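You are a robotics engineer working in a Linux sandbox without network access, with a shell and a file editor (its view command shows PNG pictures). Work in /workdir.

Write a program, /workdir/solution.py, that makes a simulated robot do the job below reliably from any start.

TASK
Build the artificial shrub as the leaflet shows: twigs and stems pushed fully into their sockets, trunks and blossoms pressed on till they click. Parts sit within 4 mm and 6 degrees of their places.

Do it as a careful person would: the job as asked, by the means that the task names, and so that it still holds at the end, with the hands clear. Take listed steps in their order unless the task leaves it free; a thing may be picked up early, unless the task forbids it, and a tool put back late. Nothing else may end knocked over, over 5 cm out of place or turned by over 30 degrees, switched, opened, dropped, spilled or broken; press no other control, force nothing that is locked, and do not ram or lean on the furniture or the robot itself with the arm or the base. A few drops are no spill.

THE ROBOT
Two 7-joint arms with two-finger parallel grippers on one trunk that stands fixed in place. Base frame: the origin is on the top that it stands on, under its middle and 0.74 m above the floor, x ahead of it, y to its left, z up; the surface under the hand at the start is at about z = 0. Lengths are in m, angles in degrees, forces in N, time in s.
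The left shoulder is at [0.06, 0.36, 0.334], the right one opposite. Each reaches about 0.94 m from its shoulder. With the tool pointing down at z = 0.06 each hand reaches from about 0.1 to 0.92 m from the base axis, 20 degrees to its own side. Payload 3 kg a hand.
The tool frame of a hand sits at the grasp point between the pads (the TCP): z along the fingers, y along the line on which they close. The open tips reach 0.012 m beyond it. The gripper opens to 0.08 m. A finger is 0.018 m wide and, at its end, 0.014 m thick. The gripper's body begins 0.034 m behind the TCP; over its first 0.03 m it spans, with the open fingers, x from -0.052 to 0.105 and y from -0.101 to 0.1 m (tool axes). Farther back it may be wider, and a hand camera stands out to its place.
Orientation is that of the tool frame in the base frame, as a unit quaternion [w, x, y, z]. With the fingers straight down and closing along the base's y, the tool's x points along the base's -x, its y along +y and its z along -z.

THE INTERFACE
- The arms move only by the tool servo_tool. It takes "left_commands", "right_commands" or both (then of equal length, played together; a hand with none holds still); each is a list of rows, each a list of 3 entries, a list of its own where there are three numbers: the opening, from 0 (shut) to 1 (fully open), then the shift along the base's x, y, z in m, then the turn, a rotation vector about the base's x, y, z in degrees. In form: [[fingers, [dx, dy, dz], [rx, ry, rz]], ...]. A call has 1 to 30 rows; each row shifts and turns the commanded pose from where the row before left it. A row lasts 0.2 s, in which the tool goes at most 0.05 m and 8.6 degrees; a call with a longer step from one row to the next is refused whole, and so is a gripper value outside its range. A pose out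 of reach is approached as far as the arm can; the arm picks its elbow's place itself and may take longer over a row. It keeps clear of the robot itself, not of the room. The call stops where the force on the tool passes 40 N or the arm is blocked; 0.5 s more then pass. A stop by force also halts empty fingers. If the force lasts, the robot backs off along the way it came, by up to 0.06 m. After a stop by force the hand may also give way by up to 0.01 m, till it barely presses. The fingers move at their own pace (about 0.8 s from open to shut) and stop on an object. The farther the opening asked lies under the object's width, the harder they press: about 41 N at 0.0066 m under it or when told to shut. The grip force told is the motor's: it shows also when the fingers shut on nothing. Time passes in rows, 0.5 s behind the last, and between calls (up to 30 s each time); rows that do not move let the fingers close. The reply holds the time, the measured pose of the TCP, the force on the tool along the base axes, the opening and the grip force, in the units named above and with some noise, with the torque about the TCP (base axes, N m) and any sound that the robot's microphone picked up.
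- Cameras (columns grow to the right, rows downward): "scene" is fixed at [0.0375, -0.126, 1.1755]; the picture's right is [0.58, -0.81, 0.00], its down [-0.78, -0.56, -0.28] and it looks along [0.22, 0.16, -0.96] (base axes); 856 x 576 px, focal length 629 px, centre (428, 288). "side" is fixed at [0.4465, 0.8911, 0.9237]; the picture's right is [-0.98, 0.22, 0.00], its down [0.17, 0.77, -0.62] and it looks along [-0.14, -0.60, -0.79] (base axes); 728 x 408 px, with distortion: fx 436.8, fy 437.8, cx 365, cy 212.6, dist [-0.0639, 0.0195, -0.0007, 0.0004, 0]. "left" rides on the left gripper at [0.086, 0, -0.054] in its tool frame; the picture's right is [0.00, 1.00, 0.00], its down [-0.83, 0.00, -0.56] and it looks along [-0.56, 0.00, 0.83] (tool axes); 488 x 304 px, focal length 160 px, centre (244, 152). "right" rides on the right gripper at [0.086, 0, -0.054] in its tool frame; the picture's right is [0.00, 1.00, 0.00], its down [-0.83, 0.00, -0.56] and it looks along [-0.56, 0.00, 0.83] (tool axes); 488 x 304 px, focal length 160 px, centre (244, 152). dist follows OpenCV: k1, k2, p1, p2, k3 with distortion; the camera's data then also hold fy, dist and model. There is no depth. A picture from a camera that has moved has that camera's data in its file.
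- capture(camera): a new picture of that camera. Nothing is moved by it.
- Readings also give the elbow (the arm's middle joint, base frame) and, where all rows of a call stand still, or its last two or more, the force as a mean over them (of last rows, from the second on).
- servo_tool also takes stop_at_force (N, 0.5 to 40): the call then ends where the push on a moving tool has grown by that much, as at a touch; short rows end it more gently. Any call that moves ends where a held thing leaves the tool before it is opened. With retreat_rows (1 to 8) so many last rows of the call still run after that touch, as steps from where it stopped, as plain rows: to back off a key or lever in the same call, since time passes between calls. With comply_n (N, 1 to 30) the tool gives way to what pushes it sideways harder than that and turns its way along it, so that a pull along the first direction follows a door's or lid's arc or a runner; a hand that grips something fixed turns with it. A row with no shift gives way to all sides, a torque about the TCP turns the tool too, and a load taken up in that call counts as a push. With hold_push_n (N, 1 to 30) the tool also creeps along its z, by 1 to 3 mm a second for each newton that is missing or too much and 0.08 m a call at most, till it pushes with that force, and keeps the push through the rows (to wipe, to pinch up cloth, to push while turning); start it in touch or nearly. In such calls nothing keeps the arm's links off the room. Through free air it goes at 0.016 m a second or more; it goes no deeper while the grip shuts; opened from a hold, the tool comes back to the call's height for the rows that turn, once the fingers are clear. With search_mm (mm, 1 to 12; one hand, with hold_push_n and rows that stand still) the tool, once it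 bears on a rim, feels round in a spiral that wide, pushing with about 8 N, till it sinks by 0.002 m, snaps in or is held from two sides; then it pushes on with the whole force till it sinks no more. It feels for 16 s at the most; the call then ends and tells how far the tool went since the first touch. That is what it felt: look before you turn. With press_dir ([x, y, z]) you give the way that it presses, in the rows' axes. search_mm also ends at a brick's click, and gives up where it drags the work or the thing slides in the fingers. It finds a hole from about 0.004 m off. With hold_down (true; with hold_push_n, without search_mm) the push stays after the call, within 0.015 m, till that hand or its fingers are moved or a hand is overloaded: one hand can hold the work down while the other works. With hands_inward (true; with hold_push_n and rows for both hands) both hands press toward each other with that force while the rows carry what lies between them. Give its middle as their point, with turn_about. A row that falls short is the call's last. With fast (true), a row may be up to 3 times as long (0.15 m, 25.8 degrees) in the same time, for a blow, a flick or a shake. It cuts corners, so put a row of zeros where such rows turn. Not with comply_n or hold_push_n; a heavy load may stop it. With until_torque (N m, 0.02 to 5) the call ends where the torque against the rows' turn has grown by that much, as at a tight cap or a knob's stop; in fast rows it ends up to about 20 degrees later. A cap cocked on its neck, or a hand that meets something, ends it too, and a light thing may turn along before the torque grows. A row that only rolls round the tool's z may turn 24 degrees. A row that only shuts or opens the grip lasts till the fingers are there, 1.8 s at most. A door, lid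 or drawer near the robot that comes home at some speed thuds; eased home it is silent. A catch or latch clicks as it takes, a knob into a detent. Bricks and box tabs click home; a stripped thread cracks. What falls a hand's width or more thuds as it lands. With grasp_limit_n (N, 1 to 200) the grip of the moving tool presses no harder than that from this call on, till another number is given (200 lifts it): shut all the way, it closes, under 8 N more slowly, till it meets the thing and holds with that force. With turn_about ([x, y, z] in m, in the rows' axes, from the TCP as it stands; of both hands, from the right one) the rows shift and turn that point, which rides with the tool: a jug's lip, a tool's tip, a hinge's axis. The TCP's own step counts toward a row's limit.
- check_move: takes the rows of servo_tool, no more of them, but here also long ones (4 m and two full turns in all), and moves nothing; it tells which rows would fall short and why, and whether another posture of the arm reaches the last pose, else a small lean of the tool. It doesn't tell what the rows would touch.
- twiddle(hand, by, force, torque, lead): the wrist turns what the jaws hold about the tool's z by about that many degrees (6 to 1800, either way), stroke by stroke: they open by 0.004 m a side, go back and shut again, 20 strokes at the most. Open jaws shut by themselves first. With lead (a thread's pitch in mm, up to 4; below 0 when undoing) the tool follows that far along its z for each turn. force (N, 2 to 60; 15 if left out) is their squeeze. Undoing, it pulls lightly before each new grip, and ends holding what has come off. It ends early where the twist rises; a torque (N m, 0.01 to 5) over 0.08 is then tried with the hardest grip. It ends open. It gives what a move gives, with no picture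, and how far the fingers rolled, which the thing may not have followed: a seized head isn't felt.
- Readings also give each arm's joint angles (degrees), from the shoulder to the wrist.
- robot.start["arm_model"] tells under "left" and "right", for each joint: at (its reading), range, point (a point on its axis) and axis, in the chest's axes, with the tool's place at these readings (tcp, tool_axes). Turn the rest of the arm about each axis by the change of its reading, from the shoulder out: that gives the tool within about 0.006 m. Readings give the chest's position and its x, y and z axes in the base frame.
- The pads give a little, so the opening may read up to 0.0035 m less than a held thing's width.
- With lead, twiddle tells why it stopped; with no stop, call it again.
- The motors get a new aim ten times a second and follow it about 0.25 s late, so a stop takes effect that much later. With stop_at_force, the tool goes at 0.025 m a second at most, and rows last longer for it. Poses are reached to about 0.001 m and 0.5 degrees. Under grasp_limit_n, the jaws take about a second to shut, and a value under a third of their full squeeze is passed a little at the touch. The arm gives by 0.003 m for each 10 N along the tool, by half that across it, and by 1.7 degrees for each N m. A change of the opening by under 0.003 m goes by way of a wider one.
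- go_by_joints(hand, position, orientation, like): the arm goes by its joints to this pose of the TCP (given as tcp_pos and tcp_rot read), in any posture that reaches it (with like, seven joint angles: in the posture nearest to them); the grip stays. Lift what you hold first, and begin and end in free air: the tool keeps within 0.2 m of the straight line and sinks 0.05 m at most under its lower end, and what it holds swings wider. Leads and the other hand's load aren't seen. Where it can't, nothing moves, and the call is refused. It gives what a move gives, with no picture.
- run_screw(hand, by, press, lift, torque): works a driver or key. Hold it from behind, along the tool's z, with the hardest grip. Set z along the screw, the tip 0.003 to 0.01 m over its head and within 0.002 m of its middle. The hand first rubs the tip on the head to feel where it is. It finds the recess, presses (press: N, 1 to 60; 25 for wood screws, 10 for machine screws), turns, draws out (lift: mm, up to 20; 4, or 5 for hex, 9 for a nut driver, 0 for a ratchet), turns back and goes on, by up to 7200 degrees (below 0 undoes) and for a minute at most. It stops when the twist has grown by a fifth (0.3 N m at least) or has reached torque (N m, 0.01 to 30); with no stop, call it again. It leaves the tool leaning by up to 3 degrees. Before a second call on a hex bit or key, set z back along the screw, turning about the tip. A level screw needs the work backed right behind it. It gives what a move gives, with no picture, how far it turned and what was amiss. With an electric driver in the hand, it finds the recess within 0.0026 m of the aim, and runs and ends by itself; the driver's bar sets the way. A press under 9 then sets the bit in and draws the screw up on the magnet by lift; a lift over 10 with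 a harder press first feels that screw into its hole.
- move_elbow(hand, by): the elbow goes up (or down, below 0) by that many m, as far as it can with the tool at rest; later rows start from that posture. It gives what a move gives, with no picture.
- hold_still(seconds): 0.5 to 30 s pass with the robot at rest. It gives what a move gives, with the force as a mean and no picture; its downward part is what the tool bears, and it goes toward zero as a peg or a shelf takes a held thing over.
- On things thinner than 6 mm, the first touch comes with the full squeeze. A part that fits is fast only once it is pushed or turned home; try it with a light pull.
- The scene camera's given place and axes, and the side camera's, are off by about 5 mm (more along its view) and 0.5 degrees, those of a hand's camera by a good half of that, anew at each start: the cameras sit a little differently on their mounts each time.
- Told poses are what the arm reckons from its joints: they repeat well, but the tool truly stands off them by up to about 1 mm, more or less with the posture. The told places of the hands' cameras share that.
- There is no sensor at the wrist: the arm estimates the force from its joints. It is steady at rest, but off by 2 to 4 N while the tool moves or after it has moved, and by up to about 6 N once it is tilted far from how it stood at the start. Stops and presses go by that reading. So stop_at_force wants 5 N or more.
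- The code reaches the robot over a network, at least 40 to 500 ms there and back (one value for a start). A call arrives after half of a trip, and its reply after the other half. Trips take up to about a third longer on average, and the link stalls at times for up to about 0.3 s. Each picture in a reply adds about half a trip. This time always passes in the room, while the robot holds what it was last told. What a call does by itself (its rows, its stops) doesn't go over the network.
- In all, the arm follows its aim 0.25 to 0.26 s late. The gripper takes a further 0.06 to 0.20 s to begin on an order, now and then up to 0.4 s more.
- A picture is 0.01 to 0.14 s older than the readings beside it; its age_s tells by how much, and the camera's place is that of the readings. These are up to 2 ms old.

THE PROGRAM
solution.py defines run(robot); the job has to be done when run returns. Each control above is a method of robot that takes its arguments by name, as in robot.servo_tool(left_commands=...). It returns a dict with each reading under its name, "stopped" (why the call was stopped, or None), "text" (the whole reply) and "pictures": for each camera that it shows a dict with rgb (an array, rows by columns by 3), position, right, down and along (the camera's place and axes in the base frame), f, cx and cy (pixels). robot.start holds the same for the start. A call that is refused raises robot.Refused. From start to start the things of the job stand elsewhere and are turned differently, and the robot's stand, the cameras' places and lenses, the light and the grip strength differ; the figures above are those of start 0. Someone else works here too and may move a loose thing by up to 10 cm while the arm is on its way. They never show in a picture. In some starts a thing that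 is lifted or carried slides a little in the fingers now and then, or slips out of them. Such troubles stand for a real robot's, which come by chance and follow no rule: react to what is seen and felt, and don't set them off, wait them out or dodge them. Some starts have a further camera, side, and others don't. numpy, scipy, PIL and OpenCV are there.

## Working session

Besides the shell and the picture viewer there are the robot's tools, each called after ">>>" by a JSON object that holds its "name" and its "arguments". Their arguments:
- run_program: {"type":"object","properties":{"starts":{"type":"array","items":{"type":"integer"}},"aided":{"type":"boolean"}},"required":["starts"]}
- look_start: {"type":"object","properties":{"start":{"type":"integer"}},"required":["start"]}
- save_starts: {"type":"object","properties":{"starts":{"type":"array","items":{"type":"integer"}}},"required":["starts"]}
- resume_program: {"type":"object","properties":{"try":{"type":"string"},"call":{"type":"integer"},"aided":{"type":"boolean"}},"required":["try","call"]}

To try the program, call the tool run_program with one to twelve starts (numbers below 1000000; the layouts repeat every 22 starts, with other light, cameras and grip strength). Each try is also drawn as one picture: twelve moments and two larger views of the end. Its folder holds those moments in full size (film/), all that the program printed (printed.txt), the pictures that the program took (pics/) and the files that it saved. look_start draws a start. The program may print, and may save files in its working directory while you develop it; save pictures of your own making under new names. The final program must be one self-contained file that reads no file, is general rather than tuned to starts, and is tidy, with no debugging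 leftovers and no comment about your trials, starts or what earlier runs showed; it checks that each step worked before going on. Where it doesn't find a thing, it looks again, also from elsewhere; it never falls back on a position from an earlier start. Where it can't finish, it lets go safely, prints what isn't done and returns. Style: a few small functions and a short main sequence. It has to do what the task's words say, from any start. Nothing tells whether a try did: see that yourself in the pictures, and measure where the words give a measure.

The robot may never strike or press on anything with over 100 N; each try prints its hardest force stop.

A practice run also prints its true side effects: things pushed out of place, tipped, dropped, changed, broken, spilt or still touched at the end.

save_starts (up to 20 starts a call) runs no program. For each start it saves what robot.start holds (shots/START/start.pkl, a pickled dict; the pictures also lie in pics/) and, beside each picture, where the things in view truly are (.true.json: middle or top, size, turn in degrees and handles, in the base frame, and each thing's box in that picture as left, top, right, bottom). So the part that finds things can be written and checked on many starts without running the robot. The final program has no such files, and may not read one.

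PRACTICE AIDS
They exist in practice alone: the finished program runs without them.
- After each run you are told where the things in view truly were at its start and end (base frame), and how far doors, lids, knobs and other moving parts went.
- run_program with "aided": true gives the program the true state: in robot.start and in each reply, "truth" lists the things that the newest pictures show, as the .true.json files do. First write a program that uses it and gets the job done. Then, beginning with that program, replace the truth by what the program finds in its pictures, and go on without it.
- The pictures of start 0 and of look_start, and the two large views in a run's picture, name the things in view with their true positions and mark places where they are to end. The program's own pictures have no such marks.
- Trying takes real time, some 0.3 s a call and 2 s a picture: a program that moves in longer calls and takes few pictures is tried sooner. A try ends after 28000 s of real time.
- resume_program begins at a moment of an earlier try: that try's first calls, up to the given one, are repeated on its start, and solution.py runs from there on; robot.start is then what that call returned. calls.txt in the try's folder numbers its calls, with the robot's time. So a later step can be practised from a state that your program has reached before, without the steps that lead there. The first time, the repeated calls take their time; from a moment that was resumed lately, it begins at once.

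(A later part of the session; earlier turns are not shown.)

>>> {"name": "run_program", "arguments": {"starts": [4,19,9,13], "aided": true}}

```text
start 4: the program ran to its end; ended at 901 s after 553 calls; force stops 0; side effects: none; picture: runs/084_start4/film.png
truly, at the start (base frame, m): green moss ring middle [0.271, -0.426, 0.008], turned -88.0 degrees; leafy twig middle [0.432, 0.435, 0.076], turned 174.0 degrees; leafy twig middle [0.169, 0.009, 0.076], turned 123.0 degrees; leafy twig middle [0.392, 0.241, 0.076], turned 163.0 degrees; leafy twig middle [0.485, -0.039, 0.076], turned -132.0 degrees; flower stem middle [0.242, -0.298, 0.045], turned 21.0 degrees; flower stem middle [0.451, -0.206, 0.045], turned -173.0 degrees; flower stem middle [0.376, -0.53, 0.045], turned 64.0 degrees; long lower trunk middle [0.098, 0.194, 0.053], turned -162.0 degrees; short upper trunk middle [0.269, 0.342, 0.04], turned -130.0 degrees; pink camellia blossom middle [0.162, -0.165, 0.015], turned -21.0 degrees; pink camellia blossom middle [0.188, -0.451, 0.015], turned 169.0 degrees; pink camellia blossom middle [0.454, -0.378, 0.015], turned -106.0 degrees; leaflet middle [0.618, -0.39, 0.133], turned -89.0 degrees; leaflet middle [0.896, 0.3, 0.133], turned 90.0 degrees; stem block middle [0.36, -0.29, 0.013], turned -90.0 degrees
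truly, at the end (base frame, m): green moss ring middle [0.271, -0.426, 0.008], turned -88.0 degrees; leafy twig middle [0.432, 0.435, 0.076], turned 173.0 degrees; leafy twig middle [0.27, -0.319, 0.076], turned -89.0 degrees; leafy twig middle [0.542, 0.048, 0.023], turned -73.0 degrees; leafy twig middle [0.451, 0.341, 0.076], turned 90.0 degrees; flower stem middle [0.48, -0.05, 0.045], turned -150.0 degrees; flower stem middle [0.509, 0.249, 0.017], turned -110.0 degrees; flower stem middle [0.39, -0.529, 0.045], turned -120.0 degrees; long lower trunk middle [0.098, 0.194, 0.053], turned -162.0 degrees; short upper trunk middle [0.269, 0.342, 0.04], turned -130.0 degrees; pink camellia blossom middle [0.162, -0.165, 0.015], turned -21.0 degrees; pink camellia blossom middle [0.188, -0.451, 0.015], turned 169.0 degrees; pink camellia blossom middle [0.454, -0.378, 0.015], turned -106.0 degrees

start 19: the program ran to its end; ended at 767 s after 544 calls; force stops 1, the hardest at 40 N; side effects: fc twig1 is still touched; picture: runs/084_start19/film.png
truly, at the start (base frame, m): green moss ring middle [0.275, -0.394, 0.008], turned 121.0 degrees; leafy twig middle [0.46, 0.505, 0.076], turned -95.0 degrees; leafy twig middle [0.203, 0.46, 0.076], turned 62.0 degrees; leafy twig middle [0.152, 0.139, 0.076], turned -171.0 degrees; leafy twig middle [0.499, 0.101, 0.076], turned -144.0 degrees; flower stem middle [0.45, -0.065, 0.045], turned 83.0 degrees; flower stem middle [0.094, -0.149, 0.045], turned -148.0 degrees; flower stem middle [0.362, -0.246, 0.055], turned -37.0 degrees; long lower trunk middle [0.279, 0.33, 0.061], turned -91.0 degrees; short upper trunk middle [0.461, 0.291, 0.04], turned 76.0 degrees; pink camellia blossom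 middle [0.12, 0.046, 0.015], turned 160.0 degrees; pink camellia blossom middle [0.228, -0.197, 0.015], turned 99.0 degrees; pink camellia blossom middle [0.443, -0.343, 0.015], turned -81.0 degrees; leaflet middle [0.609, -0.334, 0.133], turned -93.0 degrees; weighted white planter middle [0.32, 0.05, 0.04], turned -90.0 degrees; twig block middle [0.37, 0.32, 0.013], turned -90.0 degrees
truly, at the end (base frame, m): green moss ring middle [0.275, -0.394, 0.008], turned 121.0 degrees; leafy twig middle [0.604, 0.176, 0.023], turned -132.0 degrees; leafy twig middle [0.48, 0.574, 0.047], turned 44.0 degrees; leafy twig middle [0.152, 0.139, 0.076], turned -171.0 degrees; leafy twig middle [0.569, -0.012, 0.076], turned -118.0 degrees; flower stem middle [0.45, -0.22, 0.045], turned -60.0 degrees; flower stem middle [0.511, 0.079, 0.045], turned 0.0 degrees; flower stem middle [0.544, 0.527, 0.017], turned 115.0 degrees; long lower trunk middle [0.279, 0.33, 0.061], turned -91.0 degrees; short upper trunk middle [0.461, 0.291, 0.04], turned 76.0 degrees; pink camellia blossom middle [0.12, 0.046, 0.015], turned 160.0 degrees; pink camellia blossom middle [0.228, -0.197, 0.015], turned 99.0 degrees; pink camellia blossom middle [0.443, -0.343, 0.015], turned -81.0 degrees; twig block middle [0.37, 0.32, 0.013], turned -90.0 degrees; trunk block middle [0.278, 0.28, 0.015], turned -91.0 degrees; leaflet middle [0.896, 0.4, 0.133], turned 90.0 degrees
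The hands stay where they are: the left arm fell short.

start 9: the program ran to its end; ended at 1012 s after 618 calls; force stops 0; side effects: none; picture: runs/084_start9/film.png
truly, at the start (base frame, m): green moss ring middle [0.453, -0.29, 0.008], turned 10.0 degrees; leafy twig middle [0.385, 0.488, 0.076], turned -146.0 degrees; leafy twig middle [0.551, 0.251, 0.076], turned 120.0 degrees; leafy twig middle [0.46, -0.06, 0.076], turned -94.0 degrees; leafy twig middle [0.37, 0.082, 0.086], turned -45.0 degrees; flower stem middle [0.212, -0.21, 0.045], turned -11.0 degrees; flower stem middle [0.356, -0.298, 0.055], turned -49.0 degrees; flower stem middle [0.135, -0.486, 0.045], turned 144.0 degrees; long lower trunk middle [0.257, 0.343, 0.053], turned -108.0 degrees; short upper trunk middle [0.144, 0.195, 0.04], turned 59.0 degrees; pink camellia blossom middle [0.166, 0.033, 0.015], turned 161.0 degrees; pink camellia blossom middle [0.165, -0.074, 0.015], turned -27.0 degrees; pink camellia blossom middle [0.452, -0.418, 0.015], turned 45.0 degrees; weighted white planter middle [0.32, -0.05, 0.04], turned -90.0 degrees; leaflet middle [0.607, -0.362, 0.133], turned -88.0 degrees; stem block middle [0.356, -0.298, 0.013], turned -94.0 degrees
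truly, at the end (base frame, m): green moss ring middle [0.453, -0.29, 0.008], turned 10.0 degrees; leafy twig middle [0.573, 0.104, 0.023], turned -116.0 degrees; leafy twig middle [0.24, -0.231, 0.076], turned 61.0 degrees; leafy twig middle [0.46, -0.06, 0.076], turned -94.0 degrees; leafy twig middle [0.345, -0.57, 0.023], turned -129.0 degrees; flower stem middle [0.562, -0.053, 0.017], turned 98.0 degrees; flower stem middle [0.567, 0.222, 0.045], turned -30.0 degrees; flower stem middle [0.512, 0.371, 0.045], turned -150.0 degrees; long lower trunk middle [0.257, 0.343, 0.053], turned -108.0 degrees; short upper trunk middle [0.144, 0.195, 0.04], turned 59.0 degrees; pink camellia blossom middle [0.166, 0.033, 0.015], turned 161.0 degrees; pink camellia blossom middle [0.165, -0.074, 0.015], turned -27.0 degrees; pink camellia blossom middle [0.452, -0.418, 0.015], turned 45.0 degrees

start 13: the program ran to its end; ended at 859 s after 582 calls; force stops 1, the hardest at 40 N; side effects: none; picture: runs/084_start13/film.png
truly, at the start (base frame, m): green moss ring middle [0.229, -0.369, 0.008], turned -117.0 degrees; leafy twig middle [0.536, 0.481, 0.076], turned -144.0 degrees; leafy twig middle [0.508, 0.361, 0.086], turned -47.0 degrees; leafy twig middle [0.335, 0.199, 0.076], turned 170.0 degrees; leafy twig middle [0.46, 0.071, 0.076], turned 68.0 degrees; flower stem middle [0.305, -0.108, 0.045], turned 95.0 degrees; flower stem middle [0.286, -0.249, 0.045], turned -76.0 degrees; flower stem middle [0.409, -0.361, 0.045], turned 159.0 degrees; long lower trunk middle [0.23, 0.442, 0.053], turned -45.0 degrees; short upper trunk middle [0.214, 0.081, 0.04], turned 74.0 degrees; pink camellia blossom middle [0.438, -0.241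, 0.015], turned -85.0 degrees; pink camellia blossom middle [0.159, -0.055, 0.015], turned -30.0 degrees; pink camellia blossom middle [0.047, -0.207, 0.015], turned -161.0 degrees; leaflet middle [0.612, -0.303, 0.133], turned -90.0 degrees; stem block middle [0.36, -0.19, 0.013], turned -90.0 degrees; weighted white planter middle [0.32, 0.05, 0.04], turned -90.0 degrees
truly, at the end (base frame, m): green moss ring middle [0.229, -0.369, 0.008], turned -117.0 degrees; leafy twig middle [0.39, 0.32, 0.076], turned 150.0 degrees; leafy twig middle [0.238, -0.164, 0.023], turned -95.0 degrees; leafy twig middle [0.36, -0.43, 0.076], turned -60.0 degrees; leafy twig middle [0.46, 0.071, 0.076], turned 68.0 degrees; flower stem middle [0.422, 0.2, 0.045], turned -31.0 degrees; flower stem middle [0.571, 0.081, 0.045], turned -60.0 degrees; flower stem middle [0.421, 0.53, 0.045], turned 60.0 degrees; long lower trunk middle [0.23, 0.442, 0.053], turned -45.0 degrees; short upper trunk middle [0.214, 0.081, 0.04], turned 74.0 degrees; pink camellia blossom middle [0.438, -0.241, 0.015], turned -85.0 degrees; pink camellia blossom middle [0.159, -0.055, 0.015], turned -30.0 degrees; pink camellia blossom middle [0.047, -0.207, 0.015], turned -161.0 degrees
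```

```bash
cd /workdir && for s in 4 19 9 13; do echo == $s; grep "RESULT\|passed its limit\|empty" runs/084_start$s/log.txt | sed 's/ *reply servo_tool stops so far//; s/ y\[.*tilt/ tilt/' | cut -c1-150; done; tail -30 runs/084_start19/log.txt | cut -c1-200
```

```text
== 4
 371 #220 RESULT ok stem w37 at [-9. -9. 76.] tilt 72 got 35 there 35 ends 0
 394 #235 RESULT fail aside twig w48 at [  9. -11. 114.] tilt 75 got 43 [0, 29] the left arm was stopped
 424 #257 RESULT ok twig w41 at [ -2.  -3. 134.] tilt 75 got 36 there 36 ends 0
 462 #280 RESULT ok twig w11 at [-6.  7. 42.] tilt 75 got 11 there 11 ends 96
 495 #302 RESULT fail down stem w40 at [ 1. 10. 73.] tilt 72 got 31 there 31 [80, 29] the stem is not where it was
 531 #325 RESULT ok stem w11 at [-2.  0. 88.] tilt 72 got 9 there 9 ends 0
 642 #395 RESULT ok twig w48 at [ -3.   1. 121.] tilt 75 got 36 there 36 ends 0
 675 #418 RESULT ok stem w38 at [12.  2. 74.] tilt 72 got 34 there 34 ends 75
 726 #447 RESULT fail down twig w13 at [-3. -4. 43.] tilt 75 got 11 there 11 [80, 80] the twig is not where it was
 825 #510 RESULT ok stem w13 at [ 6.  7. 40.] tilt 72 got 11 there 11 ends 99
 837 #518 RESULT fail pick twig w25 at [-27.  -3. 106.] tilt 75 [0, 80] the fingers did not close on the twig as they should
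 890 #548 RESULT ok twig w41 at [-37.  -7.  93.] tilt 75 got 36 there 36 ends 0
== 19
 300 #213 RESULT ok twig w48 at [-18.  -5.  94.] tilt 75 got 44 there 43 ends 0
 335 #237 RESULT fail down twig w50 at [  7.  -8. 115.] tilt 75 got 39 there 38 [80, 80] the twig is not where it was
 363 #259 RESULT fail down stem w41 at [-9.  6. 73.] tilt 72 got 38 there 38 [80, 80] the stem is not where it was
 393 #281 RESULT fail down twig w46 at [-10.  19. 115.] tilt 75 got 47 there 47 [80, 80] the twig is not where it was
 427 #305 RESULT fail down stem w35 at [-12.   2.  72.] tilt 72 got 26 there 26 [80, 80] the stem is not where it was
 466 #331 RESULT ok stem w34 at [ 0.  9. 74.] tilt 72 got 33 there 33 ends 0
 567 #399 RESULT fail down stem w36 at [-6.  6. 70.] tilt 72 got 35 there 35 [80, 80] the stem is not where it was
 578 #408: 1, the hardest at 40 N | stopped in row 1 (left hand): the force on the tool passed its limit at 40 N (the readings are from after the stop
 578 #408 RESULT fail pick twig w50 at [-10.   3. 129.] tilt 75 [24, 80] the left arm was stopped
 589 #418 RESULT fail pick twig w39 at [-17.  -2. 128.] tilt 75 [3, 80] the fingers did not close on the twig as they should
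 627 #444 RESULT ok stem w11 at [ 3. -4. 78.] tilt 72 got 10 there 10 ends 0
 712 #502 RESULT fail pick twig w41 at [ -1.  25. 108.] tilt 75 [19, 80] the fingers did not close on the twig as they should
 731 #515 RESULT fail pick twig w36 at [ -5. -20. 117.] tilt 75 [51, 80] the left arm fell short
 757 #534 RESULT fail down stem w18 at [28. -4. 61.] tilt 72 got 21 there 19 [19, 80] the left arm fell short
 761 #538 empty the left arm fell short
== 9
 365 #216 RESULT fail pick stem w11 at [-2.  5. 83.] tilt 72 [0, 30] the stem is not in the fingers as it was
 390 #231 RESULT fail pick twig w39 at [  5. -33. 109.] tilt 75 [20, 0] the right arm was stopped
 431 #259 RESULT fail down stem w38 at [ 9.  3. 73.] tilt 72 got 31 there 27 [80, 20] the stem is not where it was
 464 #281 RESULT fail down twig w12 at [ 5.  7. 44.] tilt 75 got 11 there 11 [79, 20] the twig is not where it was
 496 #303 RESULT fail down twig w49 at [-17.  -4.  93.] tilt 75 got 40 there 40 [80, 20] the twig is not where it was
 546 #332 RESULT ok stem w13 at [-6.  4. 42.] tilt 72 got 11 there 11 ends 80
 645 #387 RESULT fail pick twig w25 at [ 3. 25. 94.] tilt 60 [80, 0] the right arm was stopped
 686 #413 RESULT ok stem w11 at [-3. -2. 88.] tilt 72 got 10 there 10 ends 0
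 724 #438 RESULT fail down stem w37 at [-8.  4. 72.] tilt 72 got 33 there 33 [80, 80] the stem is not where it was
 737 #448 RESULT fail pick twig w39 at [ -4.  -5. 137.] tilt 75 [0, 80] the fingers did not close on the twig as they should
 759 #464 RESULT fail aside twig w45 at [  6. -10. 113.] tilt 75 got 34 [20, 0] the right arm was stopped
 879 #533 RESULT fail down twig w39 at [  3.   5. 136.] tilt 75 got 23 there 23 [80, 20] the twig is not where it was
 916 #556 RESULT fail down twig w55 at [ 10.   8. 100.] tilt 74 got 49 there 49 [80, 80] the twig is not where it was
 961 #583 RESULT ok twig w39 at [ -4. -22. 105.] tilt 72 got 34 there 34 ends 0
 991 #606 RESULT ok stem w39 at [ 7. -2. 72.] tilt 71 got 35 there 35 ends 0
1003 #614 RESULT fail pick stem w11 at [ 1. -1. 82.] tilt 72 [23, 80] the left arm fell short
== 13
 327 #218 RESULT fail down twig w45 at [ -2.  -0. 126.] tilt 75 got 32 there 32 [80, 43] the twig is not where it was
 374 #248 RESULT ok twig w48 at [ -0.  -0. 116.] tilt 75 got 43 there 43 ends 0
 423 #279 RESULT ok stem w34 at [ 8.  6. 74.] tilt 72 got 31 there 31 ends 81
 458 #303 RESULT fail down stem w35 at [ 7.  3. 71.] tilt 72 got 33 there 33 [80, 80] the stem is not where it was
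 498 #329 RESULT fail down stem w35 at [-10.   4.  73.] tilt 72 got 34 there 34 [80, 80] the stem is not where it was
 508 #337 RESULT fail pick twig w23 at [ -1. -28.  95.] tilt 69 [0, 80] the fingers did not close on the twig as they should
 606 #403 RESULT ok stem w11 at [ 5.  5. 81.] tilt 72 got 10 there 10 ends 0
 648 #429 RESULT ok stem w11 at [ 3.  6. 84.] tilt 72 got 10 there 10 ends 0
 685 #455 RESULT fail down twig w41 at [ -3.  -5. 127.] tilt 72 got 23 there 23 [80, 80] the twig is not where it was
 718 #478 RESULT fail down twig w36 at [  1. -19. 112.] tilt 75 got 31 there 31 [80, 80] the twig is not where it was
 744 #498 RESULT ok stem w11 at [-2.  4. 87.] tilt 72 got 10 there 10 ends 0
 821 #548: 1, the hardest at 40 N | stopped in row 1 (left hand): the force on the tool passed its limit at 40 N (the readings are from after the stop
 821 #548 RESULT fail pick twig w26 at [ -4. -28.  88.] tilt 75 [11, 80] the left arm was stopped
 855 #574 RESULT ok twig w46 at [ -5. -10. 111.] tilt 75 got 41 there 40 ends 0
 710 #501        loose twig err [-0.1  1.   0.6] tilt 75/75 | 
 712 #502   width 0.0191 F [-0.8  1.   2.1]
 712 #502 RESULT fail pick twig w41 at [ -1.  25. 108.] y[-0.6 -0.2  0.8] z[-0.1 -0.6 -0.8] tilt 75 [19, 80] the fingers did not close on the twig as they should
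 714 #504 PICK twig [0.676 0.12  0.003] left tilt 59 h 117 cost -0.2 None
 728 #512     settle twig [0.5  0.5  0.51 0.5  0.49]
 728 #512        loose twig err [-0.9  0.2  0.8] tilt 75/75 | 
 730 #514     miss [-3.1  0.7 -6.9] [-0.8 -0.2 -0.1]
 731 #515     miss [-3.4  0.9 -5.4] [-0.3 -0.5  0.3]
 731 #515 RESULT fail pick twig w36 at [ -5. -20. 117.] y[-0.8 -0.  -0.6] z[-0.  -0.4 -0.9] tilt 75 [51, 80] the left arm fell short
 731 #515 PICK stem [0.57  0.575 0.003] left tilt -91 h 61 cost -0.2 None
 741 #522     settle stem [0.6]
 741 #522        loose stem err [ 0.7 -0.2  0.6] tilt 72/72 | 
 743 #525     settle stem [0.31 0.31 0.3  0.3  0.3 ]
 743 #525        loose stem err [ 1.9 11.8  0.4] tilt 72/72 | 
 749 #526   width 0.0207 F [-0.1  0.5  3.8]
 751 #529     settle stem [0.09 0.03 0.08 0.04 0.05 0.06 0.06 0.06 0.08 0.07 0.06 0.07 0.06 0.11 0.06 0.08 0.07 0.07]
 751 #529   in hand [-0.1  2.  -0.6 -0.2  1.4 -1.8] 0.06 -> 0.09
 751 #529        held stem err [-12.6  44.4  57.4] tilt 70/72 | 
 755 #531 ASIDE stem [[-0.0, -0.0, 1.0], [0.51, 0.53, 0.0]] 12
 756 #533     miss [-2.2  1.6 -3.6] [ 1.1  0.5 -0.1]
 757 #534     miss [-2.1  1.8 -3.4] [ 1.   0.5 -0.2]
 757 #534 RESULT fail down stem w18 at [28. -4. 61.] y[ 0.3  0.9 -0.2] z[ 0.2 -0.5 -0.8] tilt 72 got 21 there 19 [19, 80] the left arm fell short
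 758 #535 ASIDE stem [[-0.0, -0.0, 1.0], [0.51, 0.53, 0.0]] 12
 760 #537     miss [-2.1  1.7 -3.8] [ 1.   0.7 -0.3]
 761 #538     miss [-2.   1.8 -3.7] [ 1.2  0.5 -0. ]
 761 #538 empty the left arm fell short
 761 #539 ASIDE stem [[-0.0, -0.0, 1.0], [0.51, 0.53, 0.0]] 12
 763 #541     miss [-2.3  1.6 -3.5] [ 1.   0.9 -0. ]
 764 #542     miss [-1.7  1.4 -3.9] [ 0.8  0.5 -0.2]
 764 #542 The hands stay where they are: the left arm fell short.
```

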